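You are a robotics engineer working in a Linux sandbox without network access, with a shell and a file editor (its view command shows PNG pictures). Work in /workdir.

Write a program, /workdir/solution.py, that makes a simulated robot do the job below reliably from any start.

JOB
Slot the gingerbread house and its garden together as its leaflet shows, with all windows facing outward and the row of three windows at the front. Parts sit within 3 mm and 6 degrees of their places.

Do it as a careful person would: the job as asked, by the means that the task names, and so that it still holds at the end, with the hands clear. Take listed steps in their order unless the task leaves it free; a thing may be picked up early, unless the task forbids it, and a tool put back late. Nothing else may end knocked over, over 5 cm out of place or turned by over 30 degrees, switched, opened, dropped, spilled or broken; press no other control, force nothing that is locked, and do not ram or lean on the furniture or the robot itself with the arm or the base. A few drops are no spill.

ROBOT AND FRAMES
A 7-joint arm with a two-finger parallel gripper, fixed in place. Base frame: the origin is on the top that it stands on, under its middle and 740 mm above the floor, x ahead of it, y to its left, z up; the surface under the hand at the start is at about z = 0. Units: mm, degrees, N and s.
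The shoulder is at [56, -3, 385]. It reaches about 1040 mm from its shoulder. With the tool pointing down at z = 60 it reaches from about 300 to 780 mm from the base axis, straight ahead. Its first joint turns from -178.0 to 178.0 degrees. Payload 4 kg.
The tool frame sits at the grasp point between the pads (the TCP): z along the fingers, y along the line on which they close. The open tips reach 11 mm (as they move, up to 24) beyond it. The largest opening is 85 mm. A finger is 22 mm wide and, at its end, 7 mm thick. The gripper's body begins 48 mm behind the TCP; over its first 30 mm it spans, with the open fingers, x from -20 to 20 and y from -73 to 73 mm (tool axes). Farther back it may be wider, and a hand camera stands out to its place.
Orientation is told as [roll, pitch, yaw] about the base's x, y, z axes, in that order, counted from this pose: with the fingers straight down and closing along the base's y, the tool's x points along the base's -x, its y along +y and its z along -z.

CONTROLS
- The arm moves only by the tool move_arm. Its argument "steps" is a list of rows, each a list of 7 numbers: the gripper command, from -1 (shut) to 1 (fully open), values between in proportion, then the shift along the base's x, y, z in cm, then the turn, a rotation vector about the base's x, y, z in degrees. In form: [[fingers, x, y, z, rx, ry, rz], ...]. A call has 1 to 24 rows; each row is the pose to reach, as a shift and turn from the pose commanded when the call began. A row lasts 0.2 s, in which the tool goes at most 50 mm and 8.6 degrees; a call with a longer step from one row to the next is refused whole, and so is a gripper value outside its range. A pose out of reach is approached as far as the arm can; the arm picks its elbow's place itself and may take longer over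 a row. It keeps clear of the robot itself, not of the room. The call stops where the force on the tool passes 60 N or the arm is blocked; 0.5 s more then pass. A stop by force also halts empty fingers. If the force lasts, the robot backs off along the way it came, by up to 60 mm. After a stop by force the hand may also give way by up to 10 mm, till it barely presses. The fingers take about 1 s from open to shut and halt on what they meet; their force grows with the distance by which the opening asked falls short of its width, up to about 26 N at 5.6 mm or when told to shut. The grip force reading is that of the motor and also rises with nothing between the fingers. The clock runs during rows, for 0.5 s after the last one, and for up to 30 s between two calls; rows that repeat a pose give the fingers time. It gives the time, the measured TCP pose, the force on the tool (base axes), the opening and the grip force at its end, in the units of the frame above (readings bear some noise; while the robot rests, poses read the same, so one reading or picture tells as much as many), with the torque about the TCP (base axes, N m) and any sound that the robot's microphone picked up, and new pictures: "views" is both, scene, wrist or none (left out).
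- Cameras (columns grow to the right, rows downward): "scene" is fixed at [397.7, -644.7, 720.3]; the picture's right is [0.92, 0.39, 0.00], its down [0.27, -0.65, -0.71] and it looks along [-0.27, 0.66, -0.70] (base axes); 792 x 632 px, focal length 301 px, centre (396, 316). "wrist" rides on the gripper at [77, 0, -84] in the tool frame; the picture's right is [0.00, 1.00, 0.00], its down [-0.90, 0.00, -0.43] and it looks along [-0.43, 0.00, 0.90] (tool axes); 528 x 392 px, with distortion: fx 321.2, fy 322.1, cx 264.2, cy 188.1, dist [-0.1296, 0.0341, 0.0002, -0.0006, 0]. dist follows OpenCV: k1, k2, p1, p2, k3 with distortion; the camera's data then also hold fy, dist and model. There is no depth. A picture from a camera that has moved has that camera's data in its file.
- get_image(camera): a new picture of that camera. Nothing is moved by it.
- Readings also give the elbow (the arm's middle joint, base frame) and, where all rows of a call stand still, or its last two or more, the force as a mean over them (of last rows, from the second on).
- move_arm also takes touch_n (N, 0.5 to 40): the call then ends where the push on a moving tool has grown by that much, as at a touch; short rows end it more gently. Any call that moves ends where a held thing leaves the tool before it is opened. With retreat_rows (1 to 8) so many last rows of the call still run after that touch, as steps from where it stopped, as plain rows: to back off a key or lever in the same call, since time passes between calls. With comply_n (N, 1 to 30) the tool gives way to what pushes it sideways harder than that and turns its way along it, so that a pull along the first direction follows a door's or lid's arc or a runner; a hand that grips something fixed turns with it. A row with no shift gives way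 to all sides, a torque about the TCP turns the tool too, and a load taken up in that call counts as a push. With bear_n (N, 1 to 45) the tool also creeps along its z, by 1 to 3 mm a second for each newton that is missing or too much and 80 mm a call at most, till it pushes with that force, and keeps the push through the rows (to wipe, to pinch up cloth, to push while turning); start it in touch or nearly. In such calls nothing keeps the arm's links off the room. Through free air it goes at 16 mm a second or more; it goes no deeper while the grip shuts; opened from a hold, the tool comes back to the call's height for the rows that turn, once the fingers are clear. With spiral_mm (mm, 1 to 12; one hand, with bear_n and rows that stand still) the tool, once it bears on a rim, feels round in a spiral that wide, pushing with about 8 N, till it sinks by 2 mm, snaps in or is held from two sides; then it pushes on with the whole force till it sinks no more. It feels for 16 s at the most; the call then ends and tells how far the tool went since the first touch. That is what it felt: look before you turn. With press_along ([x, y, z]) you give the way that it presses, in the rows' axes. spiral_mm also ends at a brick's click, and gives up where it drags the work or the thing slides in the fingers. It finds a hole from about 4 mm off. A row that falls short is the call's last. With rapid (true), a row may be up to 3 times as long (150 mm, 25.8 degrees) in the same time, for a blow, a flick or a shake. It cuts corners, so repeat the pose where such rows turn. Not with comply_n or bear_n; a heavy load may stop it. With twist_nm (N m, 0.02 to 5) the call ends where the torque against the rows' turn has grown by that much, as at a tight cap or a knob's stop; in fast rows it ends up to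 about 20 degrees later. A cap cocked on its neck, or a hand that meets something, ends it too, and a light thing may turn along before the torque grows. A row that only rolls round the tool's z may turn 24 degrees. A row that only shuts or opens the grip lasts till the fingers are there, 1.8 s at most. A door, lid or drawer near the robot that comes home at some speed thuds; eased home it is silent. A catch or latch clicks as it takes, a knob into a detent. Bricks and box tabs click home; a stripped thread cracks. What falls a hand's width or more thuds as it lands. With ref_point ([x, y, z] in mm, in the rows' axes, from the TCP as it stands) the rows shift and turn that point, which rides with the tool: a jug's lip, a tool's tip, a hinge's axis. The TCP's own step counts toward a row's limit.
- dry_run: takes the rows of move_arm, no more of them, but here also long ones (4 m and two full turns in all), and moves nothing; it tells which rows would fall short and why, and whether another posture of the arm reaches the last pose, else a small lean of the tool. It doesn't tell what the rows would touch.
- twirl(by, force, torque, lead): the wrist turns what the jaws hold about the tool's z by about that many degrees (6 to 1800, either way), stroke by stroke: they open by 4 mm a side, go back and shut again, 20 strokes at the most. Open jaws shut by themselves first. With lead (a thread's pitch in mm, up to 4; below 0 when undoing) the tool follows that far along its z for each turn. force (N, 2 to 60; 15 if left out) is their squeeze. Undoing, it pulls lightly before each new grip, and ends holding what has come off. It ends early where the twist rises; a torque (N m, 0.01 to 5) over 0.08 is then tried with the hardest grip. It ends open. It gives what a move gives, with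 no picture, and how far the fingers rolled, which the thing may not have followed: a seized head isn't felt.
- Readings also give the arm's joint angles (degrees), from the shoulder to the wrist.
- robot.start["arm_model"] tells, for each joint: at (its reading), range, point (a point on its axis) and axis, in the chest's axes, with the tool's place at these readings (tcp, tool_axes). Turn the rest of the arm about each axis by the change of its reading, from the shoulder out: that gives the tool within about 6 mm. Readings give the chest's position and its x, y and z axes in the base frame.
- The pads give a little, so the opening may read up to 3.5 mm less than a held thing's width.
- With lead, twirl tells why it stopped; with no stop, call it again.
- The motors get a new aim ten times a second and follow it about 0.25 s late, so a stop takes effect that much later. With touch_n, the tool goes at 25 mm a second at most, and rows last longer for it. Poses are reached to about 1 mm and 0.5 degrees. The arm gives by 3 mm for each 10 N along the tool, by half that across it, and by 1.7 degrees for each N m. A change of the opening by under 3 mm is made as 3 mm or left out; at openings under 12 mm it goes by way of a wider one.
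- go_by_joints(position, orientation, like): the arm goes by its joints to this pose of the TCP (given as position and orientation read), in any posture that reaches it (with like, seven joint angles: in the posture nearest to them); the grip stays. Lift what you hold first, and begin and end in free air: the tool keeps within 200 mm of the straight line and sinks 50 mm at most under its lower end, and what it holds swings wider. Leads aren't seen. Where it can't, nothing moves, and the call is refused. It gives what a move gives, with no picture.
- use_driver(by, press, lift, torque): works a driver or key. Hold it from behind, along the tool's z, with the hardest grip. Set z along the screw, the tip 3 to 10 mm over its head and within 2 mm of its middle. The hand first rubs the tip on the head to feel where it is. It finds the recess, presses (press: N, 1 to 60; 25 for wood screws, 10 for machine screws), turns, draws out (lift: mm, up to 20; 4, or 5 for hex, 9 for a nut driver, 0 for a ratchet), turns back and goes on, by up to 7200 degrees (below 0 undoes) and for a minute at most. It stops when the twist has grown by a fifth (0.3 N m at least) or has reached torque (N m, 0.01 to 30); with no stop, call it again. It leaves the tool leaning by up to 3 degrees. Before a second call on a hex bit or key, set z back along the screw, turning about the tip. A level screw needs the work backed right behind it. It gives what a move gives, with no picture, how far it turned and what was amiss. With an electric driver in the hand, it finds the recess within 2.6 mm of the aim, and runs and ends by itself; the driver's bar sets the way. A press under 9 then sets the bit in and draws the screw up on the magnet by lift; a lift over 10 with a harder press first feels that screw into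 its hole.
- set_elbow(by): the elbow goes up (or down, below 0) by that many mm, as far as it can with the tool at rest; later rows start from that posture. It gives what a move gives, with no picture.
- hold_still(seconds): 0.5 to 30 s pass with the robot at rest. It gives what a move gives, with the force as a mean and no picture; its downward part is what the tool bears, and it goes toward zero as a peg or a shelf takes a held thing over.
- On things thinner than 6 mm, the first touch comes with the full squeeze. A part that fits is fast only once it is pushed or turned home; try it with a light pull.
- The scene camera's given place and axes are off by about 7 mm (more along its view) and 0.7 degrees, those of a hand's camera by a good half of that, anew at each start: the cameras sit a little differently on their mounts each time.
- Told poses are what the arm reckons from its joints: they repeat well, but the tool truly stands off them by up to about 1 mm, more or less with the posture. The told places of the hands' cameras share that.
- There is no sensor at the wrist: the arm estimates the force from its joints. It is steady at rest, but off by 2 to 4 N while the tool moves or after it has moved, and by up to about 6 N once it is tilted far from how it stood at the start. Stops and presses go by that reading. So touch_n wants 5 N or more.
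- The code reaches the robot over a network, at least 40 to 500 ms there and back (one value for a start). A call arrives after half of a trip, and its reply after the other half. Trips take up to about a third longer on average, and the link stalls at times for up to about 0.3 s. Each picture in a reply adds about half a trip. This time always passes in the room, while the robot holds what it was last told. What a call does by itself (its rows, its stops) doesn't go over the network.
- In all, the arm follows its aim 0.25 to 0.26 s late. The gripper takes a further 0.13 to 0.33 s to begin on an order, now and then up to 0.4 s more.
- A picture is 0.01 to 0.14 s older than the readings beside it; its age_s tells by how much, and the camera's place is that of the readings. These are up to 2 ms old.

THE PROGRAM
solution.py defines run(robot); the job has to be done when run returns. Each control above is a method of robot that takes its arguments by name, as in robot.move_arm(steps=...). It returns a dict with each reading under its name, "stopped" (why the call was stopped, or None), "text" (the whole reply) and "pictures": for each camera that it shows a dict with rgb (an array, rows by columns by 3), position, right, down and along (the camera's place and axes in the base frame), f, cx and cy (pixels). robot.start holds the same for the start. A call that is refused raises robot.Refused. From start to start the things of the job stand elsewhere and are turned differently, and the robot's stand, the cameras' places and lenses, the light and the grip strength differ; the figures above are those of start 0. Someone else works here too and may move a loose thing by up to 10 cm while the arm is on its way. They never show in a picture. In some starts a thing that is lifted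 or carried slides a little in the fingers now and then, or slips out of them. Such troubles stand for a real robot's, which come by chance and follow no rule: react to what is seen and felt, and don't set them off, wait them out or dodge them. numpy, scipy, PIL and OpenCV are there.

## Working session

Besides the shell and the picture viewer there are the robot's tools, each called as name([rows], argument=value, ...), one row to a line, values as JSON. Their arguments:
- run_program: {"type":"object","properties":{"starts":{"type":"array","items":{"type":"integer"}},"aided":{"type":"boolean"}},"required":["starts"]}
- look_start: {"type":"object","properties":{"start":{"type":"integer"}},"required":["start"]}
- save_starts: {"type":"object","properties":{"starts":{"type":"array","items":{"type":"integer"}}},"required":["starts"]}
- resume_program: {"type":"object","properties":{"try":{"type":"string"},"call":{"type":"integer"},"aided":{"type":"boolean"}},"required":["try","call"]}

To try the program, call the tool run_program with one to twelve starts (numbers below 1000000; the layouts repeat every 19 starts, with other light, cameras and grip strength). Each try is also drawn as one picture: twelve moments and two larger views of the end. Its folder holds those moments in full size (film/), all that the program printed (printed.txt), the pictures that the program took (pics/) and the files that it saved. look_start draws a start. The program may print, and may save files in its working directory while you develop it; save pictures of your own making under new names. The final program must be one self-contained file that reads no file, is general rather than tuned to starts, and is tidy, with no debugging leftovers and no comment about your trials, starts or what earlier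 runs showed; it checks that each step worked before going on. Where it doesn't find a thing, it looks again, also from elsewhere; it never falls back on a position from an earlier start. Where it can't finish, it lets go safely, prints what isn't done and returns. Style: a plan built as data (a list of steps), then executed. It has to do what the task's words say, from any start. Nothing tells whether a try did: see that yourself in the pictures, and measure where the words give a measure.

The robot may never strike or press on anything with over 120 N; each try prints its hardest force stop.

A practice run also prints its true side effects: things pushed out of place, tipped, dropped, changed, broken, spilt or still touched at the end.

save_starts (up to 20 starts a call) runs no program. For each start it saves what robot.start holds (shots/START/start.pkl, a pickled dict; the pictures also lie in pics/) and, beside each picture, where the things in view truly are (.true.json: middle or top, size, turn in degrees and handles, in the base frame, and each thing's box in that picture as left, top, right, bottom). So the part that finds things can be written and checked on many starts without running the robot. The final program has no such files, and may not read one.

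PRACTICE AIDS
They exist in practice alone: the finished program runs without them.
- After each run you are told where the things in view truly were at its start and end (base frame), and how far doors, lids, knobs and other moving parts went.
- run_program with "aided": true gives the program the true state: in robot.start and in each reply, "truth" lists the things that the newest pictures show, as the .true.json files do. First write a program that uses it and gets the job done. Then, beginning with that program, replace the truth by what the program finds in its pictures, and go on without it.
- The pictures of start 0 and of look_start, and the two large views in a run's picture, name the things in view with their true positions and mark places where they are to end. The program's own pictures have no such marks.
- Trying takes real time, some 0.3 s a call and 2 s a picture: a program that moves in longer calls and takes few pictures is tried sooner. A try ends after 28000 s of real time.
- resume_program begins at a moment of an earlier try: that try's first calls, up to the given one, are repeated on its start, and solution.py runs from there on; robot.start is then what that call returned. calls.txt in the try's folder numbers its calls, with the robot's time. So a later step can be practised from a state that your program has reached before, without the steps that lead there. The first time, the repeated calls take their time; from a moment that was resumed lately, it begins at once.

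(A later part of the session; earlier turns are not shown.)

```bash
cd /workdir && cat src/d_parts* src/e_arm* src/f_room*
```

```text
# ---------------------------------------------------------------- the parts and the plan

@dataclass(eq=False)
class Hold:
    """A way to hold a part, in the part's own axes."""
    point: tuple            # where the lowest corners of the pads come
    across: np.ndarray      # the line on which the fingers close
    width: float
    bite: float             # how far the opening asked lies under the width: little, since biscuits dent
    tilts: range = range(-40, 51, 10)
    play: float = 8         # how much wider the fingers are opened
    hover: float = 65       # how far above its grasp the tool stops to look
    force: float = 1.1      # the least grip force that keeps it from turning
    depth: float = None     # for a part that lies on its side: how far the pads reach past its axis towards the table

    @property
    def opening(self):
        return self.width + self.play

    def grasp(self, side, tilt):
        """The tool's pose on the part. With a tilt above 0 the camera goes down."""
        lean = frame((0, 0, 0), side * np.cross(Z, self.across), -Z) @ turn(-tilt * Y)
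        below, beside = 11 * abs(lean[2, [0, 2]])
        onward = (self.depth - beside if self.depth else 0) * unit(lean[:3, 2] * (1, 1, 0))
        return shift(self.point + below * Z + onward) @ lean @ shift(-fingertip(self.width) * Z)


@dataclass
class Kind:
    holds: list = field(default_factory=list)
    likeness: int = 1       # in how many turns about its upright axis it looks the same
    holder: str = None      # what it stands in, if not on the table
    squarish: bool = False  # whether it can be mistaken for itself turned by a quarter
    trims: tuple = ()       # where only the trim tells its front from its back: the kinds that share its outline
    raising: list = ()      # the holds by which it can be stood up after a fall
    lies: float = 90        # how far it is tilted where it lies


def by_faces(height, x=0, **options):
    return Hold((x, 0, height), Y, 8, .7, **options)


def aslant(height, width, depth, across=X):
    """A hold on a fallen part. With the tool about half way between its top and its side, it can also stand."""
    return Hold((0, 0, height), across, width, .8, (-90, -65, -55, -45, 35, 45, 70, 90), depth=depth)


WALLS = ('back_wall', 'front_wall')
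KINDS = dict(
    base=Kind(), rack=Kind(), strip=Kind(likeness=2), leaflet=Kind(),
    bay=Kind([Hold((0, 0, 35), Y, 20, .9), Hold((0, 0, 35), X, 38, .9)], trims=('bay',),
             raising=[aslant(18, 38, 8), aslant(18, 20, 17, Y)]),
    door=Kind([by_faces(46)], 1, 'rack', trims=('door',), raising=[aslant(22, 28, 2.4)]),
    gable=Kind([by_faces(143)], 2, 'rack'),
    back_wall=Kind([by_faces(86)], 1, 'rack', trims=WALLS),
    front_wall=Kind([by_faces(86)], 1, 'rack', trims=WALLS),
    roof=Kind([Hold((0, -5, 10.5), X, 32, .9, hover=45, force=1.35)]),
    stack=Kind([Hold((0, 0, 13), X, 27, .9), Hold((0, 0, 15), Y, 31, .9)], 2, squarish=True,
               raising=[aslant(10, 27, 12), aslant(10, 31, 11, Y)], lies=85),
    pot=Kind([Hold((0, 0, 16), X, 12, .8)], 16, raising=[aslant(4, 12, 4.2)]),
    trunk=Kind([by_faces(49)], 2, 'rack', raising=[aslant(33, 53.5, 2.4)]),
    crown=Kind([by_faces(29, 18)], 2, 'rack', raising=[aslant(13, 53.4, 2.4)]),
    railing=Kind([by_faces(22, tilts=range(-10, 21, 10))], 2, 'rack', raising=[aslant(13, 49.8, 2.8)]),
    pillar_box=Kind([Hold((0, 0, 31), X, 23.4, 1.3)], 16, raising=[aslant(10, 21.8, 9)], lies=88),
    lamp=Kind([Hold((0, 0, 79), X, 20.5, 3.5, range(-20, 21, 10), 10)], 16, 'strip',
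              raising=[aslant(38, 9, 6)], lies=86),
)

# Where things can stand in their holders.
SLOTS = dict(rack=[shift(x, y, RACK_FLOOR) @ turn(yaw * Z)
                   for yaw, y, x in product((0, 180), GROOVES, range(-140, 141, 4))],
             strip=[shift(x, 0, RACK_FLOOR) for x in STRIP_HOLES])


@dataclass
class Step:
    """One part to put in. Its seat is told on the base, whose front is towards -y; the rest is told from the seat."""
    name: str
    kind: str
    seat: np.ndarray
    hosts: tuple = ()       # the earlier parts that carry it; without any, the base does
    marks: tuple = (14.3, 7.5)      # heights: the gate, where it is lined up, then those where its entry is checked
    way: tuple = ((0, 0, 45),)    # the points by which it comes to the gate
    span: float = 10        # how far its tabs or slots reach along x
    lean: float = 0         # how far it leans to the front as it goes in
    snug: float = 0         # if it sticks in its seat: the height below which it is in, to be pressed home from above

    @property
    def approach(self):
        return self.way + ((0, 0, self.marks[0]),)

    @property
    def leaning(self):
        return shift(11.5 * Z) @ turn(self.lean * X) @ shift(-11.5 * Z)


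def on_base(x, y, z, yaw=0):
    return shift(x, y, z) @ turn(yaw * Z)


def wall_step(name, kind, yaw):
    return Step(name, kind, on_base(0, 39, BASE_TOP, yaw) @ shift(-48 * Y), GABLES, (52.5, 44, 27, 19),
                ((0, -8, 140), (0, -4, 66)), 54)


def roof_step(name, yaw):
    seat = on_base(0, 39, 12.5, yaw) @ shift(0, -30.65, 139.25) @ turn(SLOPE * X)
    return Step(name, 'roof', seat, GABLES, way=((0, -4, 45),), span=54)


def railing_step(name, x):
    """A railing goes in leaning a little, which keeps the hand off the eaves."""
    return Step(name, 'railing', on_base(x, -97, 12.5), way=((0, -12, 60), (0, -2, 26)), span=15, lean=2.5)


GABLES = ('left gable', 'right gable')
PLAN = [
    Step('bay window', 'bay', on_base(-21, -25.5, 12), span=19),
    Step('door', 'door', on_base(26, -19.5, 12.5)),
    Step('left gable', 'gable', on_base(-54, 39, 12.5, 90), way=((0, 0, 75),), span=25),
    Step('right gable', 'gable', on_base(54, 39, 12.5, 90), way=((0, 0, 75),), span=25),
    wall_step('back wall', 'back_wall', 180),
    wall_step('front wall', 'front_wall', 0),
    roof_step('back roof', 180),
    roof_step('front roof', 0),
    Step('left stack', 'stack', on_base(-54, 39, 177.6), ('left gable',), (16.5, 9.5), span=6),
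    Step('right stack', 'stack', on_base(54, 39, 177.6), ('right gable',), (16.5, 9.5), span=6),
    Step('left pot', 'pot', on_base(-54, 39, 195.6), ('left stack',), (13.5, 6), span=0),
    Step('right pot', 'pot', on_base(54, 39, 195.6), ('right stack',), (13.5, 6), span=0),
    Step('trunk', 'trunk', on_base(-82, -59, 12), way=((-20, -20, 70), (0, 0, 34))),
    Step('crown', 'crown', on_base(-82, -59, 35.3, 90), ('trunk',), (55, 46, 22, 14), ((-15, 0, 75),), 4),
    railing_step('left railing', -20),
    railing_step('right railing', 48),
    Step('pillar box', 'pillar_box', on_base(94, -93, 12), span=0),
    Step('lamp post', 'lamp', on_base(100, -51, 12), span=0, snug=10),
]


# ---------------------------------------------------------------- the arm

FULL_OPENING = 85.2
MAST = np.array([-65, 120])     # it stands on the robot's foot


class Trouble(Exception):
    """Something didn't go as planned."""


class Missing(Trouble):
    """A thing can't be found anywhere."""

    def __init__(self, kind):
        super().__init__(f"a {kind.replace('_', ' ')} is nowhere to be seen")


class Linkage:
    """The arm with its elbow held up. A posture is: swing, lean, bend, twist, wrist and roll."""

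    LOW = np.array([-165, -60, 14, -130, 10, -168])
    HIGH = np.array([118, 110, 143, 130, 112, 168])

    def __init__(self, start):
        model = start['arm_model']
        points = np.array([*model['point'], model['tcp']]) @ np.array(start['chest axes']) + start['chest position']
        self.shoulder = np.r_[points[0, :2], points[1, 2]]
        self.upper, self.fore, self.hand = norm(points[[3, 5, 7]] - points[[1, 3, 5]])

    def posture(self, tool):
        wrist = apply(tool, -self.hand * Z) - self.shoulder
        cosine = (wrist @ wrist - self.upper ** 2 - self.fore ** 2) / (2 * self.upper * self.fore)
        bend = np.arccos(np.clip(cosine, -1, 1))
        lean = angle(wrist, Z) - heading((self.upper + self.fore * np.cos(bend), self.fore * np.sin(bend)))
        forearm = turn(heading(wrist) * Z) @ turn((lean + np.degrees(bend)) * Y)
        rest = forearm[:3, :3].T @ tool[:3, :3]
        return np.array([heading(wrist), lean, np.degrees(bend), heading(rest[:, 2]), angle(rest[:, 2], Z),
                         heading(rest[2] * [1, -1, 0])])

    def elbow(self, posture):
        """The elbow's pose, with z along the forearm."""
        swing, lean, bend = posture[:3]
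        return shift(self.shoulder) @ turn(swing * Z) @ turn(lean * Y) @ shift(self.upper * Z) @ turn(bend * Y)

    def tool(self, posture):
        twist, wrist, roll = posture[3:]
        return (self.elbow(posture) @ shift(self.fore * Z) @ turn(twist * Z) @ turn(wrist * Y) @ turn((roll + 180) * Z)
                @ shift(self.hand * Z))

    def strain(self, tool):
        """What speaks against a pose: joints near their ends, or the arm near the mast."""
        posture = self.posture(tool)
        to_mast = norm(apply(tool, [0 * Z, -self.hand * Z])[:, :2] - MAST).min()
        margin = np.minimum(posture - self.LOW, self.HIGH - posture)
        if margin.min() < 0 or to_mast < 170:
            return np.inf
        nearness = np.maximum(1 - np.r_[margin, to_mast - 215] / (25, 10, 12, 70, 15, 10, 60), 0)
        return (nearness ** 2).sum() * 4 + abs(posture[5]) / 200

    def nearest(self, tool):
        """The pose itself, or one near it if it is out of reach."""
        return self.tool(np.clip(self.posture(tool), self.LOW, self.HIGH))

    def sweep(self, a, b, pace):
        """Poses from a to b along which every joint turns evenly, by so many degrees at the most."""
        first, last = self.posture(a), self.posture(b)
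        count = int((abs(last - first) / (1, 1, 1, 2, 2, 3)).max() / pace) + 1
        return [self.tool(posture) for posture in np.linspace(first, last, count + 1)[1:-1]] + [b]


class Arm:
    """Moves the tool by poses, and keeps the last reply."""

    def __init__(self, robot):
        self.robot, self.reply = robot, robot.start
        self.linkage = Linkage(robot.start)
        self.aim, self.opening = self.pose, FULL_OPENING

    @property
    def pose(self):
        return tool_pose(self.reply)

    def follow(self, poses, speed=1., hold=0, opening=None, look=False, **options):
        """Go through the poses in straight lines. Returns whether nothing stopped the arm."""
        self.opening = self.opening if opening is None else min(opening, FULL_OPENING)
        fingers, rows = 2 * self.opening / FULL_OPENING - 1, [self.aim]
        for pose in poses:
            start, way = rows[-1], six_of(inv(rows[-1]) @ pose)
            count = int(max(norm(way[:3]) / 45, norm(way[3:]) / 8) / speed) + 1
            rows += [blend(start, pose, k / count) for k in range(1, count + 1)]
        rows = rows[1:] + rows[-1:] * hold
        for first in range(0, len(rows), 20):
            batch = rows[first:first + 20]
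            steps = [[fingers, *(row - self.aim)[:3, 3] / 10, *six_of(row @ inv(self.aim))[3:]] for row in batch]
            if look and first + 20 >= len(rows):
                options['views'] = 'wrist'
            self.reply = self.robot.move_arm(steps=np.array(steps).tolist(), **options)
            if not self._arrived(batch[-1]):
                return False
        return True

    def swing(self, goal):
        """Go by the joints, which keeps the elbow up. Returns whether nothing stopped the arm."""
        for pose in self.linkage.sweep(self.aim, goal, 45):
            swing, lean, bend, twist, wrist, roll = self.linkage.posture(pose)
            orientation = Rotation.from_matrix((pose @ inv(TOOL_DOWN))[:3, :3]).as_euler('xyz', degrees=True)
            try:
                self.reply = self.robot.go_by_joints(position=pose[:3, 3].tolist(), orientation=orientation.tolist(),
                                                     like=[swing, lean, 0, bend, -twist, wrist, -roll])
                arrived = self._arrived(pose)
            except self.robot.Refused:
                arrived = self.follow(self.linkage.sweep(self.aim, pose, 3), speed=.7)
            if not arrived:
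                return False
        return True

    def rise(self):
        self.follow([shift(65 * Z) @ self.aim], speed=.3)

    def grips(self, least):
        """Whether the grip force is above this. Near it the noise of one reading is too great, so more are taken."""
        forces = [self.reply['grasp_force']]
        while len(forces) < 5 and abs(np.mean(forces) - least) < .8 / len(forces) ** .5:
            self.follow([], hold=1)
            forces.append(self.reply['grasp_force'])
        return np.mean(forces) > least

    def _arrived(self, pose):
        arrived = not self.reply['stopped'] and norm((self.pose - pose)[:3, 3]) < 6
        self.aim = pose if arrived else self.pose
        return arrived


# ---------------------------------------------------------------- the room

@dataclass(eq=False)
class Thing:
    kind: str
    pose: np.ndarray
    holder: object = None       # the rack, strip or base that it stands in
    lost: bool = False

    @property
    def shape(self):
        return SHAPES[self.kind]

    @property
    def middle(self):
        return apply(self.pose, self.shape.middle)


class Room:
    """The things as last seen, and what room they leave the arm."""

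    TALLEST = 290

    def __init__(self, linkage):
        self.linkage, self.things = linkage, []
        self.floor = self.TALLEST       # nothing unknown reaches above this

    def all(self, kind):
        return [thing for thing in self.things if thing.kind == kind]

    def riders(self, holder):
        return [thing for thing in self.things if thing.holder is holder]

    def scene(self, *without):
        return [(thing.shape, thing.pose) for thing in self.things if thing not in without]

    def move(self, thing, pose):
        """Note a thing's new pose; what stands in it goes along."""
        for rider in self.riders(thing):
            rider.pose = pose @ inv(thing.pose) @ rider.pose
        thing.pose = pose

    def vacant(self, spots, *without):
        """Which of these spots on the table no known thing covers."""
        free = np.ones(len(spots), bool)
        for shape, pose in self.scene(*without):
            local = apply(inv(pose), at_height(spots, 0))[:, :2]
            free &= norm(local - np.clip(local, shape.low[:2], shape.high[:2])) > 3
        return free

    def blocks(self, points):
        """Whether a known thing lies across the line through these points."""
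        return any(shape.trace(apply(inv(pose), points[0]), (points[-1:] - points[0]) @ pose[:3, :3])[0][0] < 1
                   for shape, pose in self.scene())

    def gaps(self, tools, opening, reach, part=None, grasp=None):
        """For each piece of the arm, and the part if it is held so, the least gap at these poses; reach at the most."""
        cloud = np.concatenate([np.zeros((0, 3))] + [apply(pose, shape.cloud) for shape, pose in self.scene(part)])
        forearm = np.array([(-60, 60, -60, 60, 0, self.linkage.fore)])
        gaps = []
        for tool in tools:
            pieces = [(tool, hand_boxes(opening)), (self.linkage.elbow(self.linkage.posture(tool)), forearm)]
            if grasp is not None:
                pieces.append((tool @ inv(grasp), np.c_[part.shape.low, part.shape.high].reshape(1, 6)))
            gaps.append(np.concatenate([self._gaps(cloud, pose, boxes, reach) for pose, boxes in pieces]))
        return np.min(gaps, 0)

    def _gaps(self, cloud, pose, boxes, reach):
        low, high = boxes[:, ::2], boxes[:, 1::2]
        middle, half = apply(pose, (low + high) / 2), (high - low) / 2 @ abs(pose[:3, :3]).T
        near = cloud[cloud[:, 2] > (middle - half)[:, 2].min() - reach]
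        near = apply(inv(pose), near)
        near = near[((near > low.min(0) - reach) & (near < high.max(0) + reach)).all(1), None]
        gaps = norm(np.maximum(np.maximum(low - near, near - high), 0)).min(0, initial=reach)
        return np.minimum(gaps, (middle - half)[:, 2] - self.floor)

    def way_over(self, start, goal, opening, part=None, grasp=None):
        """Poses above the start and the goal between which the arm can swing freely."""
        for height in np.arange(min(start[2, 3], goal[2, 3]), 700, 30):
            ends = [self.linkage.nearest(shift(0, 0, max(0, height - pose[2, 3])) @ pose) for pose in (start, goal)]
            way = ends + self.linkage.sweep(*ends, 2.5)
            if all(self.gaps([tool], opening, 25, part, grasp).min() >= 25 for tool in way):
                return ends
        raise Trouble('there is no free way for the arm')


@dataclass
class Route:
    """The way by which the tool comes down to a part or its seat."""
    room: Room
    part: Thing
    grasp: np.ndarray
    opening: float
    tools: list     # from above to the end

    @cached_property
    def strain(self):
        return max(self.room.linkage.strain(tool) for tool in (self.tools[0], self.tools[-1]))

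    @cached_property
    def crowding(self):
        above = [shift(height * Z) @ self.tools[0] for height in (30, 60, 100, 150)]
        gaps = self.room.gaps(self.tools + above, self.opening, 12, self.part)
        return np.inf if gaps.min() < .7 else (1 - gaps / 12) ** 2 @ np.linspace(2, 8, len(gaps))


@dataclass
class Handling:
    """How to bring a part to its seat."""
    cost: float
    part: Thing = None
    hold: Hold = None
    turned: np.ndarray = None   # the turn that leaves the part looking the same and suits its seat
    grasp: np.ndarray = None    # the tool's pose on the part so turned


def plan_handling(room, part, place, seat, approach=None):
    """The best way to hold a part both at the place where it stands and at its seat."""
    kind, options = KINDS[part.kind], []
    turns = [turn(yaw * Z) for yaw in np.arange(kind.likeness) * 360 / kind.likeness]
    sides = (1, -1) if kind.likeness < 3 else (1,)
    approach = approach or (40 * way_up(seat) @ seat[:3, :3],)
    holds = kind.raising if has_fallen(place) else kind.holds
    for hold, side, tilt in [(hold, *way) for hold in holds for way in product(sides, hold.tilts)]:
        grasps = [turned @ hold.grasp(side, tilt) for turned in turns]
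        ways = ([shift(height * way_up(place)) @ place for height in (hold.hover, 30, 0)],
                [seat @ shift(offset) for offset in approach + (0 * Z,)])
        picks, drops = [[Route(room, part, grasp, hold.opening, [pose @ grasp for pose in way]) for grasp in grasps]
                        for way in ways]
        awkward = holds.index(hold) + (0 if hold.depth else tilt / (22 if tilt > 0 else 16)) ** 2
        options += [(awkward + pick.strain + drop.strain, hold, pick, drop) for pick, drop in product(picks, drops)]
    best = Handling(np.inf)
    for cost, hold, pick, drop in sorted(options, key=lambda option: option[0]):
        if cost < best.cost and cost + pick.crowding < best.cost and cost + pick.crowding + drop.crowding < best.cost:
            best = Handling(cost + pick.crowding + drop.crowding, part, hold, pick.grasp @ inv(drop.grasp), drop.grasp)
    return best
```

```bash
cd /workdir && cat src/g_scout*
```

```text
# ---------------------------------------------------------------- looking round

def camera_pose(target, distance, bearing, dip):
    """A camera that looks at a point, along this bearing and so far below the level."""
    return shift(target) @ turn(bearing * Z) @ turn(dip * Y) @ frame((0, 0, 0), Y, X) @ shift(-distance * Z)


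LEANING = 4.5       # a thing that is tilted by more than this leans on something


def rest_of(kind):
    return shift(RACK_FLOOR * Z) if KINDS[kind].holder else np.eye(4)


def upright(kind, pose):
    """The nearest pose in which a thing of this kind stands as it should."""
    x, y, yaw = place_of(pose)
    return shift(x, y, 0) @ turn(yaw * Z) @ rest_of(kind)


@cache
def finders_for(name):
    """A finder for the thing as it should stand, then one for each way in which it can lie and be stood up again."""
    kind, shape = KINDS[name], SHAPES[name]
    finders = [Finder(shape, rest_of(name), RACK_TOP * bool(kind.holder), not kind.holder)]
    for hold, way in product(kind.raising, (1, -1) if kind.likeness == 1 else (1,)):
        tilted = turn(way * kind.lies * hold.across)
        lowest = apply(tilted, shape.point)[:, 2].min()
        finders.append(Finder(shape, shift(*-apply(tilted, shape.middle)[:2], -lowest) @ tilted))
    return finders


def slots_in(holder_kind, pose):
    return np.array([place_of(pose @ slot) for slot in SLOTS[holder_kind]])


class Scout:
    """Carries the hand's camera about, and keeps the room up to date."""

    def __init__(self, robot):
        self.arm = Arm(robot)
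        self.room = Room(self.arm.linkage)
        self.mount = told_mount(robot.start)
        self.base = self.held = self.hold = self.grasp = None

    def move(self, poses, **options):
        if not (self.arm.follow(poses, **options) or self.arm.follow(poses, **options)):
            raise Trouble(f"the arm didn't get there ({self.arm.reply['stopped']})")

    def travel(self, goal):
        """Go up, swing over and come down to a pose. An arm that is stopped backs off and tries again."""
        arm = self.arm
        for _ in range(3):
            first, last = self.room.way_over(arm.aim, goal, arm.opening, self.held, self.grasp)
            if arm.follow([first], speed=.7) and arm.swing(last) and arm.follow([goal], speed=.7, hold=1, look=True):
                return
            self.check_grip()
            away = 50 * unit(arm.aim[:2, 3] - MAST) * (arm.aim[2, 3] > Room.TALLEST)
            arm.follow([shift(*away, 40) @ arm.aim], speed=.3)
        raise Trouble("the arm doesn't get through")

    def check_grip(self):
        """Feel whether the part is still in the fingers."""
        part = self.held
        if part and not self.arm.grips(.5):
            part.pose, part.lost = upright(part.kind, self.arm.pose @ inv(self.grasp)), True
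            self.let_go()
            self.arm.rise()
            raise Trouble('it has slipped out of the fingers')

    def let_go(self):
        self.arm.follow([], hold=4, opening=self.hold.opening)
        self.held = self.grasp = None

    def view(self):
        if 'wrist' not in self.arm.reply.get('pictures', ()):
            self.arm.follow([], hold=1, look=True)
        return View(self.arm.reply, self.mount)

    def look_at(self, target, distance, bearings=range(0, 360, 90), dip=65):
        """Take a picture of a point, along one of these bearings as nearly as the arm and the room allow."""
        linkage, options = self.arm.linkage, []
        now = linkage.posture(self.arm.aim)
        for bearing, aside, steeper, farther in product(bearings, range(-60, 61, 20), (0, -10, 10, 20), (0, 50, 100)):
            camera = camera_pose(target, distance + farther, bearing + aside, dip + steeper)
            tool = camera @ inv(self.mount)
            cost = (aside / 25) ** 2 + (steeper / 8) ** 2 + (farther / 40) ** 2 + linkage.strain(tool)
            options.append((cost + abs(linkage.posture(tool) - now).max() / 100, camera))
        for cost, camera in sorted(options, key=lambda option: option[0]):
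            tool = camera @ inv(self.mount)
            sight = np.linspace(camera[:3, 3], target, 12)[:-3]
            if (cost < np.inf and tool[2, 3] > 150 and not self.room.blocks(sight)
                    and self.room.gaps([tool], self.arm.opening, 30, self.held, self.grasp).min() >= 30):
                with suppress(Trouble):
                    self.travel(tool)
                break
        return self.view()

    def look_down(self, azimuth, radius):
        return self.look_at(apply(turn(azimuth * Z), radius * X), 490, [azimuth + 180], 90)

    def survey(self):
        """Find the base, learn how the camera sits on the hand, and find everything else."""
        self.move([shift(max(0, Room.TALLEST + 80 - self.arm.aim[2, 3]) * Z) @ self.arm.aim], opening=0, hold=2)
        self.find_base()
        views = self.look_round()
        self.calibrate(views)
        for _ in range(2):
            found = self.search('leaflet', views)
            if found and found[0].quality > .3:
                self.room.things.append(Thing('leaflet', found[0].pose))
        self.room.floor = 0
        wanted = ['rack', 'strip'] + [step.kind for step in PLAN]
        for kind in sorted(wanted, key=lambda kind: -SHAPES[kind].radius - 1000 * (kind in SLOTS)):
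            pose = self.identify(kind, views)
            if pose is None:
                views += self.look_round(18)
                pose = self.identify(kind, views)
            if pose is None:
                raise Missing(kind)
            self.room.things.append(Thing(kind, pose, self.holder_of(kind)))

    def find_base(self):
        """Look about till the base shows, and make sure of it from right above."""
        first = heading(self.arm.aim[:3, 3])
        for radius, aside in product((430, 650), (40, 0, -40, 80, -80, 120, -120)):
            glimpses = self.search('base', [self.look_down(min(first + aside, 90), radius)])
            if glimpses and glimpses[0].quality > .2:
                pose = glimpses[0].pose
                views = [self.look_down(heading(pose[:3, 3]), norm(pose[:3, 3]))]
                again = fit(views, SHAPES['base'], pose, (9, 9, 9, 2, 2, 2), spans=(8, 4, 2))
                found = max([again] + self.search('base', views), key=lambda found: found.quality)
                if found.quality > .5 and found.count > 250:
                    self.base = Thing('base', upright('base', found.pose))
                    self.room.things.append(self.base)
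                    return
        raise Missing('base')

    def look_round(self, aside=0):
        """Pictures of the table around the base: from above, and at a slant from all sides."""
        azimuth, front = heading(self.base.pose[:3, 3]) + aside, heading(self.base.pose[:3, 1]) + aside
        views = [self.look_down(turned, 420) for turned in np.linspace(min(azimuth + 60, 92), azimuth - 80, 5)]
        views += [self.look_down(turned, 690) for turned in np.linspace(azimuth - 50, min(azimuth + 54, 108), 5)]
        views += [self.look_at(apply(self.base.pose, (x, 90, 90)), 480, [front + turned], 52)
                  for x, turned in ((220, 0), (-330, 0), (-380, 45))]
        return views + [self.look_at(self.base.middle, 490, [azimuth + turned], dip)
                        for turned, dip in ((130, 56), (80, 90), (30, 58), (-30, 90), (-90, 56))]

    def calibrate(self, views):
        """Correct the camera's place on the hand, so that all pictures show the base in one place on the table."""
        for spans in ((20, 10, 4), (4, 2)):
            fits = [fit([view], self.base.shape, self.base.pose, (9, 9, 9, 2, 2, 2), spans=spans) for view in views]
            sightings = [(view.tool, inv(view.camera) @ found.pose,
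                          inv(np.linalg.cholesky(found.spread + np.diag((.3, .3, .3, .1, .1, .06)) ** 2)))
                         for view, found in zip(views, fits) if found.quality > .5 and found.count > 200]

            def misses(change):
                base, mount = self.base.pose @ motion(change[6:]), self.mount @ motion(change[:6])
                apart = [weight @ six_of(inv(base) @ tool @ mount @ seen) for tool, seen, weight in sightings]
                return np.concatenate(apart + [change[:6] / (6, 6, 6, 1, 1, 1), base[2, [0, 1, 3]] / (.003, .003, .7)])

            change = least_squares(misses, np.zeros(12), loss='soft_l1', f_scale=2).x
            self.mount = self.mount @ motion(change[:6])
            self.base.pose = upright('base', self.base.pose @ motion(change[6:]))
            for view in views:
                view.camera = view.tool @ self.mount

    def holder_of(self, kind):
        return next(iter(self.room.all(KINDS[kind].holder)), None)

    def settle(self, kind, pose, views, *without, doubt=8, prior=None):
        """Fit a thing that stands about there to the pictures that show it best."""
        shape, points = SHAPES[kind], apply(pose, SHAPES[kind].spot[:40])
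        views = sorted(views, key=lambda view: -view.shows(view.project(points)).mean()
                       / norm(view.camera[:3, 3] - points[0]))
        leans = angle(pose[:3, 2], Z) > LEANING
        spread = (doubt, doubt, *((.35, 3 if leans else .4, .2) if KINDS[kind].holds else (1, .3, .3)), max(doubt, 2))
        if has_fallen(pose):
            spread = about(inv(pose) @ shift(apply(pose, shape.middle)), (doubt, doubt, .35, .5, .5, max(doubt, 2)))
        found = fit(views[:4], shape, pose if leans else upright(kind, pose), spread, self.room.scene(*without),
                    (6, 3, 2) if shape.radius < 150 else (20, 10, 4, 3), prior)
        if KINDS[kind].holder == 'rack' and angle(found.pose[:3, 2], Z) < LEANING:
            # A plate can't rest at a slight lean, so only the place of its top is kept.
            top, lean = shift(shape.high[2] * Z), 90 - angle(found.pose[:3, 1], Z)
            found.pose = found.pose @ top @ turn(-lean * X) @ inv(top)
        return found

    def search(self, kind, views, *without):
        """Fits for a thing of this kind that isn't known yet, the likeliest first. A lost one may be lying."""
        finders = finders_for(kind)[:None if without else 1]
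        rated = [entry for finder in finders for entry in self.sightings(kind, finder, views, *without)]
        return [found for _, found in sorted(rated, key=lambda entry: -entry[0])]

    def sightings(self, kind, finder, views, *without):
        """Fits for a thing that rests in the finder's way, each with how promising it is."""
        holder = None if finder.on_table else self.holder_of(kind)

        def allowed(spots):
            return self.room.vacant(spots, holder, *without) & (norm(spots) < 1000)

        if holder:
            places = slots_in(holder.kind, holder.pose)
            poses = finder.best(views, places[allowed(places[:, :2])], 6, .2)
        else:
            places = np.concatenate([finder.guesses(view, allowed) for view in views])
            poses = finder.best(views, places, 12 if KINDS[kind].holds else 4)
        if kind in ('base', 'rack'):
            poses = [pose @ turn(yaw * Z) @ shift(aside * Y) for pose in poses[:2] for yaw in (0, 90, 180, 270)
                     for aside in ((0, -18, 18) if kind == 'rack' else (0,))]
        contents = [finders_for(name)[0] for name in KINDS if KINDS[name].holder == kind]
        for pose in poses:
            found = self.settle(kind, pose, views, *without)
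            place = place_of(found.pose @ inv(finder.rest))[None]
            filled = [other.likeness(views, slots_in(kind, found.pose)).max() for other in contents]
            if allowed(place[:, :2])[0]:
                yield (found.quality + .1) * finder.likeness(views, place)[0] * np.mean(filled or 1) ** 3, found

    def identify(self, kind, views, *without):
        """The pose of a thing of this kind, or None. What isn't plain from the pictures gets a closer look."""
        doubtful = []
        for found in self.search(kind, views, *without):
            if found.quality > (.2 if kind == 'rack' else .58):
                return found.pose
            if found.quality > .2 and len(doubtful) < 4:
                view = self.look_at(apply(found.pose, SHAPES[kind].middle), 280 + SHAPES[kind].radius)
                doubtful.append(self.settle(kind, found.pose, [view], *without))
                if doubtful[-1].quality > .55:
                    break
        found = max(doubtful, key=lambda found: found.quality, default=Fit(None))
        return found.pose if found.quality > .42 else None

    def track(self, thing, view, doubt=8, prior=None):
        """Bring a thing's pose up to date from a picture. Returns whether it is where it was."""
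        if thing.holder is self.base:
            spread = (.7, 1, .7, 1, .5, 1)
            found = fit([view], thing.shape, thing.pose, spread, self.room.scene(thing), (6, 3, 2), prior)
        else:
            found = self.settle(thing.kind, thing.pose, [view], thing, doubt=doubt, prior=prior)
            anew = prior is None and not has_fallen(thing.pose)
            if anew and found.quality < .5 and KINDS[thing.kind].holder == 'rack':
                foot = upright(thing.kind, thing.pose) @ shift(.7 * Z)
                leaning = [self.settle(thing.kind, foot @ turn(lean * X), [view], thing) for lean in (-9, 9)]
                found = max(found, *leaning, key=lambda other: other.quality + .2 * (other is found))
            if anew and KINDS[thing.kind].squarish:
                turned = self.settle(thing.kind, found.pose @ turn(90 * Z), [view], thing)
                found = max(found, turned, key=lambda other: other.quality)
        if found.quality > .4:
            self.room.move(thing, found.pose)
        return found.quality > .4

    def relocate(self, thing, views):
        """Search the pictures for a thing that has been moved. Returns whether it was found."""
        pose = self.identify(thing.kind, views, thing, *self.room.riders(thing))
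        if pose is not None:
            self.room.move(thing, pose)
            thing.holder, thing.lost = None if has_fallen(pose) else self.holder_of(thing.kind), False
        return pose is not None

    def find_again(self, thing):
        """Look for a thing that isn't where it was: first nearby, then all over the table."""
        views, first = [], heading(thing.middle) + 180
        thing.holder, thing.lost = self.holder_of(thing.kind), True
        for turned in (0, 100, 200):
            views.append(self.look_at(thing.middle, 350 + thing.shape.radius, [first + turned], 75))
            if self.relocate(thing, views):
                return
        for aside in (0, 18):
            views += self.look_round(aside)
            if thing.holder:
                self.relocate(thing.holder, views)
            if self.relocate(thing, views):
                return
        raise Missing(thing.kind)
```

```bash
cd /workdir && cat src/h_builder*
```

```text
# ---------------------------------------------------------------- building

STEPS = {step.name: step for step in PLAN}
STILL = (.2, .6, .2, .5, .2, .6)    # how far a part may be from where it was gripped, in the tool's axes
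SLID = (4, .6, 5, .6, 7, .6)
PECKS = ((0, 0), (0, .5), (0, -.5), (1, 0), (-1, 0), (0, .9), (0, -.9))


class Builder(Scout):
    """Carries out the steps of the plan."""

    def __init__(self, robot):
        super().__init__(robot)
        self.placed, self.origins = {}, {}
        self.first_grasp = None

    def assemble(self, step):
        for _ in range(5):
            try:
                self.put_back()
                if self.base.lost:
                    self.find_again(self.base)
                part = self.pick(step)
                self.insert(step)
                self.release(step)
                if step.snug:
                    self.press_home(step, part)
                self.check(step, part)
                return
            except Missing:
                raise
            except Trouble as trouble:
                print(f'{step.name}: {trouble}')
        raise Trouble(f"the {step.name} wouldn't go in")

    def withdraw(self):
        """Set down what the hand still holds, and lift it clear."""
        for _ in range(2):
            with suppress(Trouble):
                self.put_back()
        self.arm.rise()

    # taking a part

    def loose(self, kind):
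        return [part for part in self.room.all(kind) if part not in self.placed.values()]

    def handling(self, step, part, place):
        return plan_handling(self.room, part, place, self.entry(step), step.approach)

    def choose(self, step):
        """Of parts that are alike, take the one that leaves the best handling for all of them."""
        steps = [other for other in PLAN if other.kind == step.kind and other.name not in self.placed]
        parts = self.loose(step.kind)
        for part in parts:
            if part.lost:
                self.find_again(part)
        parts = [part for part in parts if part.holder is self.base] or parts
        choices = [[self.handling(other, part, part.pose) for other, part in zip(steps, order)]
                   for order in permutations(parts)]
        best = min(choices, key=lambda choice: choice[0].cost + sum(min(later.cost, 1000) for later in choice[1:]))[0]
        return best.part or parts[0]

    def inspect(self, part):
        """See that a part and the loose things near it are where they were, and which way it faces."""
        trims, sides = KINDS[part.kind].trims, (0, 180) if KINDS[part.kind].trims or part.holder else (0, 90, 180, 270)
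        for _ in range(3):
            view = self.look_closely(part, heading(part.pose[:3, 1]) + np.array(sides), 55 if trims else 65)
            there = self.track(part, view)
            for thing in self.room.things:
                if thing is not part and self.in_plain_view(thing, view) and not self.track(thing, view):
                    self.find_again(thing)
            if not there:
                self.find_again(part)
            elif not trims or has_fallen(part.pose) or self.read_trim(part, view):
                return
            else:
                sides = (0,)

    def read_trim(self, part, view):
        """Tell by its trim which way a part faces, and which wall it is. Returns whether the picture settles that."""
        side = unit(apply(inv(part.pose), view.camera[:3, 3]))[1]
        if abs(side) < .2:
            return False
        towards = part.pose @ turn(180 * Z * (side > 0))
        twins = [twin for kind in KINDS[part.kind].trims for twin in self.loose(kind)]
        contrasts = [trim_contrast(view, twin.shape, towards) for twin in twins]
        if max(contrasts) < 1.35:
            part.pose = towards @ turn(180 * Z)
            return len(twins) == 1
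        twin = twins[np.argmax(contrasts)]
        part.pose, part.kind, twin.kind = towards, twin.kind, part.kind
        return True

    def look_closely(self, part, bearings, dip):
        self.arm.opening = 0
        return self.look_at(part.middle + part.shape.radius / 4 * Z, 260 + part.shape.radius * .7, bearings, dip)

    def in_plain_view(self, thing, view):
        if thing.holder or not KINDS[thing.kind].holds:
            return False
        points = apply(thing.pose, thing.shape.spot[:40])
        nearest = view.trace(unit(points - view.camera[:3, 3]), [(thing.shape, thing.pose)] + self.room.scene(thing))[1]
        return (view.shows(view.project(points)) & (nearest == 0)).mean() > .9

    def pick(self, step):
        part = self.choose(step)
        self.inspect(part)
        if part.kind != step.kind:
            part = self.choose(step)
            self.inspect(part)
        for _ in range(3):
            if not has_fallen(part.pose) and self.handling(step, part, part.pose).cost < np.inf:
                break
            self.shunt(step, part)
            self.inspect(part)
        else:
            raise Trouble("it won't stand")
        self.take(self.handling(step, part, part.pose), step.marks[0] + 10 if part.holder is self.base else 25)
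        return part

    def shunt(self, step, part):
        """Set a part down anew, as no grasp suits both it and its seat: standing, or else lying another way."""
        standing = self.spots(part, self.holder_of(part.kind), rest_of(part.kind), 360 // KINDS[part.kind].likeness)
        handling, goal = self.best_move(part, standing, lambda spot: self.handling(step, part, spot).cost)
        if not goal and has_fallen(part.pose):
            lying = self.spots(part, None, shift(*-part.middle[:2], 0) @ part.pose, 360)
            handling, goal = self.best_move(part, lying, lambda spot: min(
                (plan_handling(self.room, part, spot, later.pose).cost for later in standing[:3]), default=np.inf))
        self.take(handling, 25, goal)
        self.put_back()

    def spots(self, part, holder, rest, turns):
        """The part as it could be set down: turned where it is, or at a place that has come free."""
        places = [place_of(place.pose) for place in (part, *reversed(self.origins.values())) if place.holder is holder]
        poses = [shift(x, y, 0) @ turn((yaw + more) * Z) @ rest
                 for x, y, yaw in places for more in range(0, turns, 180 if holder else 45)]
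        return [Thing(part.kind, pose, holder) for pose in poses
                if self.room.vacant(apply(pose, 1.1 * part.shape.cloud)[:, :2], part, holder).all()]

    def best_move(self, part, goals, onward):
        """A handling and a goal that cost little, counting what it costs to go onward from there."""
        least, best = np.inf, (Handling(np.inf), None)
        for goal in goals:
            handling = plan_handling(self.room, part, part.pose, goal.pose)
            cost = handling.cost + (onward(goal.pose) if handling.cost < least else 0)
            if cost < least:
                least, best = cost, (handling, goal)
            if least < 12:
                break
        return best

    def take(self, handling, lift, origin=None):
        """Grip a part and lift it. Its origin is where it may be set down again, if not where it is."""
        if handling.cost == np.inf:
            raise Trouble('the hand has no room to take it and put it in')
        part, hold, grasp = handling.part, handling.hold, handling.grasp
        seen = part.pose = part.pose @ handling.turned
        up = way_up(seen)
        self.arm.opening = hold.opening
        self.travel(shift(hold.hover * up) @ seen @ grasp)
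        for attempt in range(4):
            view = self.view()
            if not self.track(part, view, 1.2, seen):
                self.move([shift(hold.hover * up) @ seen @ grasp], speed=.3)
                raise Trouble("it isn't where it was")
            off = six_of(inv(view.tool) @ part.pose @ grasp)
            if attempt == 3 or (abs(off) < (1.2, .6, 1.2, 1.5, 2, 1.5)).all():
                break
            aim = part.pose @ grasp @ inv(view.tool) @ self.arm.aim
            self.move([shift(8 * up) @ aim, aim], speed=.3, hold=1, look=True)
        self.squeeze(hold)
        self.grasp = self.first_grasp = grasp @ inv(motion(off * (1, 0, 1, 0, 1, 0)))
        if origin or part.holder is not self.base:
            self.origins[part] = origin or Thing(part.kind, self.arm.aim @ inv(self.grasp), part.holder)
        self.held, self.hold, part.holder = part, hold, None
        self.move([shift(lift * up) @ self.arm.aim], speed=.15, hold=1, look=True)
        self.check_held(self.view())

    def squeeze(self, hold):
        """Close the fingers till they hold the part lightly."""
        for harder in (0, 0, .1, .1, .2, .3, .4, .6, .9, 1.3, 1.8, 2.4):
            self.arm.follow([], hold=5, opening=hold.width - hold.bite - harder)
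            if self.arm.grips(hold.force):
                return
            self.arm.follow([], hold=3, opening=hold.opening)
        self.arm.rise()
        raise Trouble('the fingers closed on nothing')

    def see_held(self, view):
        """Note how the part sits in the fingers. Returns whether the picture shows that."""
        part, pinch, due = self.held, self.grasp @ shift(14 * Z), view.tool @ inv(self.grasp)
        others, play = self.room.scene(part), about(pinch, SLID)
        found = fit([view], part.shape, due, about(pinch, STILL), others, (4, 2), play=play)
        if found.quality < .6:
            slid = hunt([view], part.shape, due, play, others, play)
            if slid.quality > max(found.quality + .33, .5):
                found, self.grasp = slid, inv(slid.pose) @ view.tool
            if found is slid or found.quality < .5:
                self.check_grip()
        part.pose = found.pose
        return found.quality > .25

    def check_held(self, view):
        """One picture tells too little about a part that has slid far, so that has to be gripped anew."""
        before = self.grasp
        seen, slips = self.see_held(view), [six_of(inv(grasp) @ self.grasp) for grasp in (before, self.first_grasp)]
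        if not seen or any(norm(slip[:3]) > far or norm(slip[3:]) > 3 + far for slip, far in zip(slips, (4, 10))):
            raise Trouble('it has slid in the fingers')

    def put_back(self):
        """Set a held part down at its origin, feeling for the groove or hole there."""
        if not self.held:
            return
        part, origin, self.grasp = self.held, self.origins[self.held], self.first_grasp
        up = way_up(origin.pose)
        self.travel(shift(35 * up) @ origin.pose @ self.grasp)
        self.see_held(self.view())
        for aside in (0, 0, 1, -1, 2, -2, 3, -3) if origin.holder else (0, 0):
            above = shift(15 * up) @ origin.pose @ shift(aside * Y)
            self.descend(above @ inv(part.pose) @ self.arm.aim, origin.pose, .15)
            self.see_held(self.view())
            if self.enter(origin.pose, (7,)):
                break
        self.let_go()
        part.pose, part.holder = origin.pose, origin.holder
        self.arm.rise()

    # putting it in

    def seat(self, step):
        """Where a part belongs, given how the parts that carry it stand."""
        seat = self.base.pose @ step.seat
        due, real = [], []
        for name in step.hosts:
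            if name in self.placed:
                host = inv(step.seat) @ STEPS[name].seat
                contact = inv(host)[:3, 3] * (1, 0, 1)
                due.append(apply(host, contact))
                real.append(apply(inv(seat) @ self.placed[name].pose, contact))
        if not due:
            return seat
        yaw = (heading(real[-1] - real[0]) - heading(due[-1] - due[0]) + 180) % 360 - 180
        return seat @ shift(np.mean(real, 0) - np.mean(due, 0)) @ turn(yaw * Z)

    def entry(self, step):
        """Where the hand brings a part to."""
        return self.seat(step) @ step.leaning

    def see_seat(self, step, view):
        """Bring the base and the step's hosts up to date: first as one body, then one by one."""
        hosts = [self.placed[name] for name in step.hosts]
        self.room.move(self.base, upright('base', self.base.pose))
        base = fit([view], self.base.shape, self.base.pose, (1.5, 1.5, .5, .15, .15, .4),
                   self.room.scene(self.base, *hosts), (8, 3, 2), riders=[(host.shape, host.pose) for host in hosts])
        if base.edges < .45 and base.count > 60:
            self.base.lost = True
            raise Trouble("the base isn't where it was")
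        self.room.move(self.base, base.pose)
        for name, host in zip(step.hosts, hosts):
            found = fit([view], host.shape, host.pose, (.5, .5, .3, .25, .15, .8), self.room.scene(host), (4, 2),
                        self.seat(STEPS[name]))
            host.pose = found.pose if found.quality > .3 else host.pose

    def measure(self, step):
        """From a new picture: the seat, and the held part's pose as told from it."""
        view = self.view()
        self.check_held(view)
        self.see_seat(step, view)
        return self.entry(step), inv(self.entry(step)) @ self.held.pose

    def insert(self, step):
        self.travel(self.entry(step) @ shift(step.way[0]) @ self.grasp)
        for offset in step.approach[1:]:
            seat, pose = self.measure(step)
            self.descend(seat @ shift(offset) @ inv(seat @ pose) @ self.arm.aim, seat, .25)
        for peck in PECKS:
            self.line_up(step, shift(*peck, step.marks[0]))
            top = self.arm.aim
            if self.enter(self.entry(step), step.marks[1:], step.snug):
                return
            self.descend(top, seat, .15)
        raise Trouble("it won't enter its seat")

    def descend(self, aim, seat, speed):
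        """Come to a pose from above, so that the joints lag as they will when the part goes in."""
        self.move([shift(8 * way_up(seat)) @ turn(.15 * Z) @ aim, aim], speed=speed, hold=1, look=True)

    def line_up(self, step, goal):
        """Correct the part's place at the gate. The wrist's joints stick a little, so slight turns are left alone."""
        for gain in (1, .9, .8, .7, .6, .6, .5, 0):
            seat, pose = self.measure(step)
            off = six_of(inv(goal) @ pose)
            off[3:] *= abs(off[3:]) > (.7, .7, max(.4, 20 / (step.span + 5)))
            if not gain or (abs(off) <= np.array((.5, .25, 1, 0, 0, 0)) * (1.6 - .6 * gain)).all():
                return
            self.descend(seat @ goal @ motion(-gain * off) @ inv(seat @ goal) @ self.arm.aim, seat, .12)

    def enter(self, seat, marks, snug=0):
        """Lower the part from mark to mark and home. Returns whether it kept up with the hand's aim all the way."""
        part, up = self.held, way_up(seat)
        home = shift(up @ (seat - part.pose)[:3, 3] * up) @ self.arm.aim
        for mark in marks + (0,):
            self.arm.follow([shift(mark * up) @ home], speed=.08, hold=1, look=True, touch_n=8)
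            seen, height = self.see_held(self.view()), up @ (part.pose - seat)[:3, 3]
            if not seen or height > max(mark + 1.4, 2.5, snug) or angle(part.pose[:3, 2], seat[:3, 2]) > 6:
                return False
        return True

    def release(self, step):
        seat, home, self.held.holder = self.entry(step), self.arm.aim, self.base
        self.let_go()
        self.move([seat @ shift(offset) @ inv(seat) @ home for offset in step.way[::-1]], speed=.3)

    def press_home(self, step, part):
        """Press on a part's top with the shut fingers, a little harder each time, till it is seen to be down."""
        tips = frame(part.shape.high[2] * Z, self.first_grasp[:3, 0], self.first_grasp[:3, 2])
        hand = tips @ shift(-fingertip(0) * Z)
        for beyond in (3, 4.5, 6):
            above, below = [self.seat(step) @ shift(height * Z) @ hand for height in (20, -beyond)]
            self.arm.opening = 0
            self.travel(above)
            self.arm.follow([below], speed=.08, hold=2)
            self.move([above], speed=.3)
            if self.see_placed(step, part)[2] < 1.6:
                return

    def see_placed(self, step, part):
        """How far a part is from its seat. Unless the first picture shows it there, it is seen from more sides."""
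        inward = np.sign((on_base(0, 39, 0) - step.seat)[:2, 3] @ step.seat[:2, 1] + .1)
        views, off = [], None
        for aside in (0, 60, -60, 180):
            before = self.base.pose
            views.append(self.look_closely(part, [heading(inward * self.seat(step)[:3, 1]) + aside], 50))
            self.see_seat(step, views[-1])
            for earlier in views[:-1]:
                earlier.camera = self.base.pose @ inv(before) @ earlier.camera
            seat, others = self.seat(step), self.room.scene(part)
            found = fit(views, part.shape, seat, (.4, .4, 2, 2, 2, 1.5), others, (6, 3, 2))
            if found.quality < .6:
                found = max(found, hunt(views, part.shape, seat @ shift(5 * Z), (3, 3, 6, 5, 5, 5), others),
                            key=lambda other: other.quality + .15 * (other is found))
            if found.quality > .45:
                part.pose, off = found.pose, six_of(inv(seat) @ found.pose)
                if norm(off[:3]) < 2 and norm(off[3:]) < 4:
                    break
        if off is None:
            part.lost = True
            raise Trouble("it isn't in its place")
        return off

    def check(self, step, part):
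        off = self.see_placed(step, part)
        if norm(off[:3]) > 2.8 or norm(off[3:]) > 5.5:
            raise Trouble("it doesn't sit in its place")
        self.placed[step.name] = part


def run(robot):
    builder = Builder(robot)
    try:
        builder.survey()
        for step in PLAN:
            builder.assemble(step)
    except (Trouble, robot.Refused) as trouble:
        print('Not done:', ', '.join(step.name for step in PLAN if step.name not in builder.placed), f'({trouble})')
    builder.withdraw()
```

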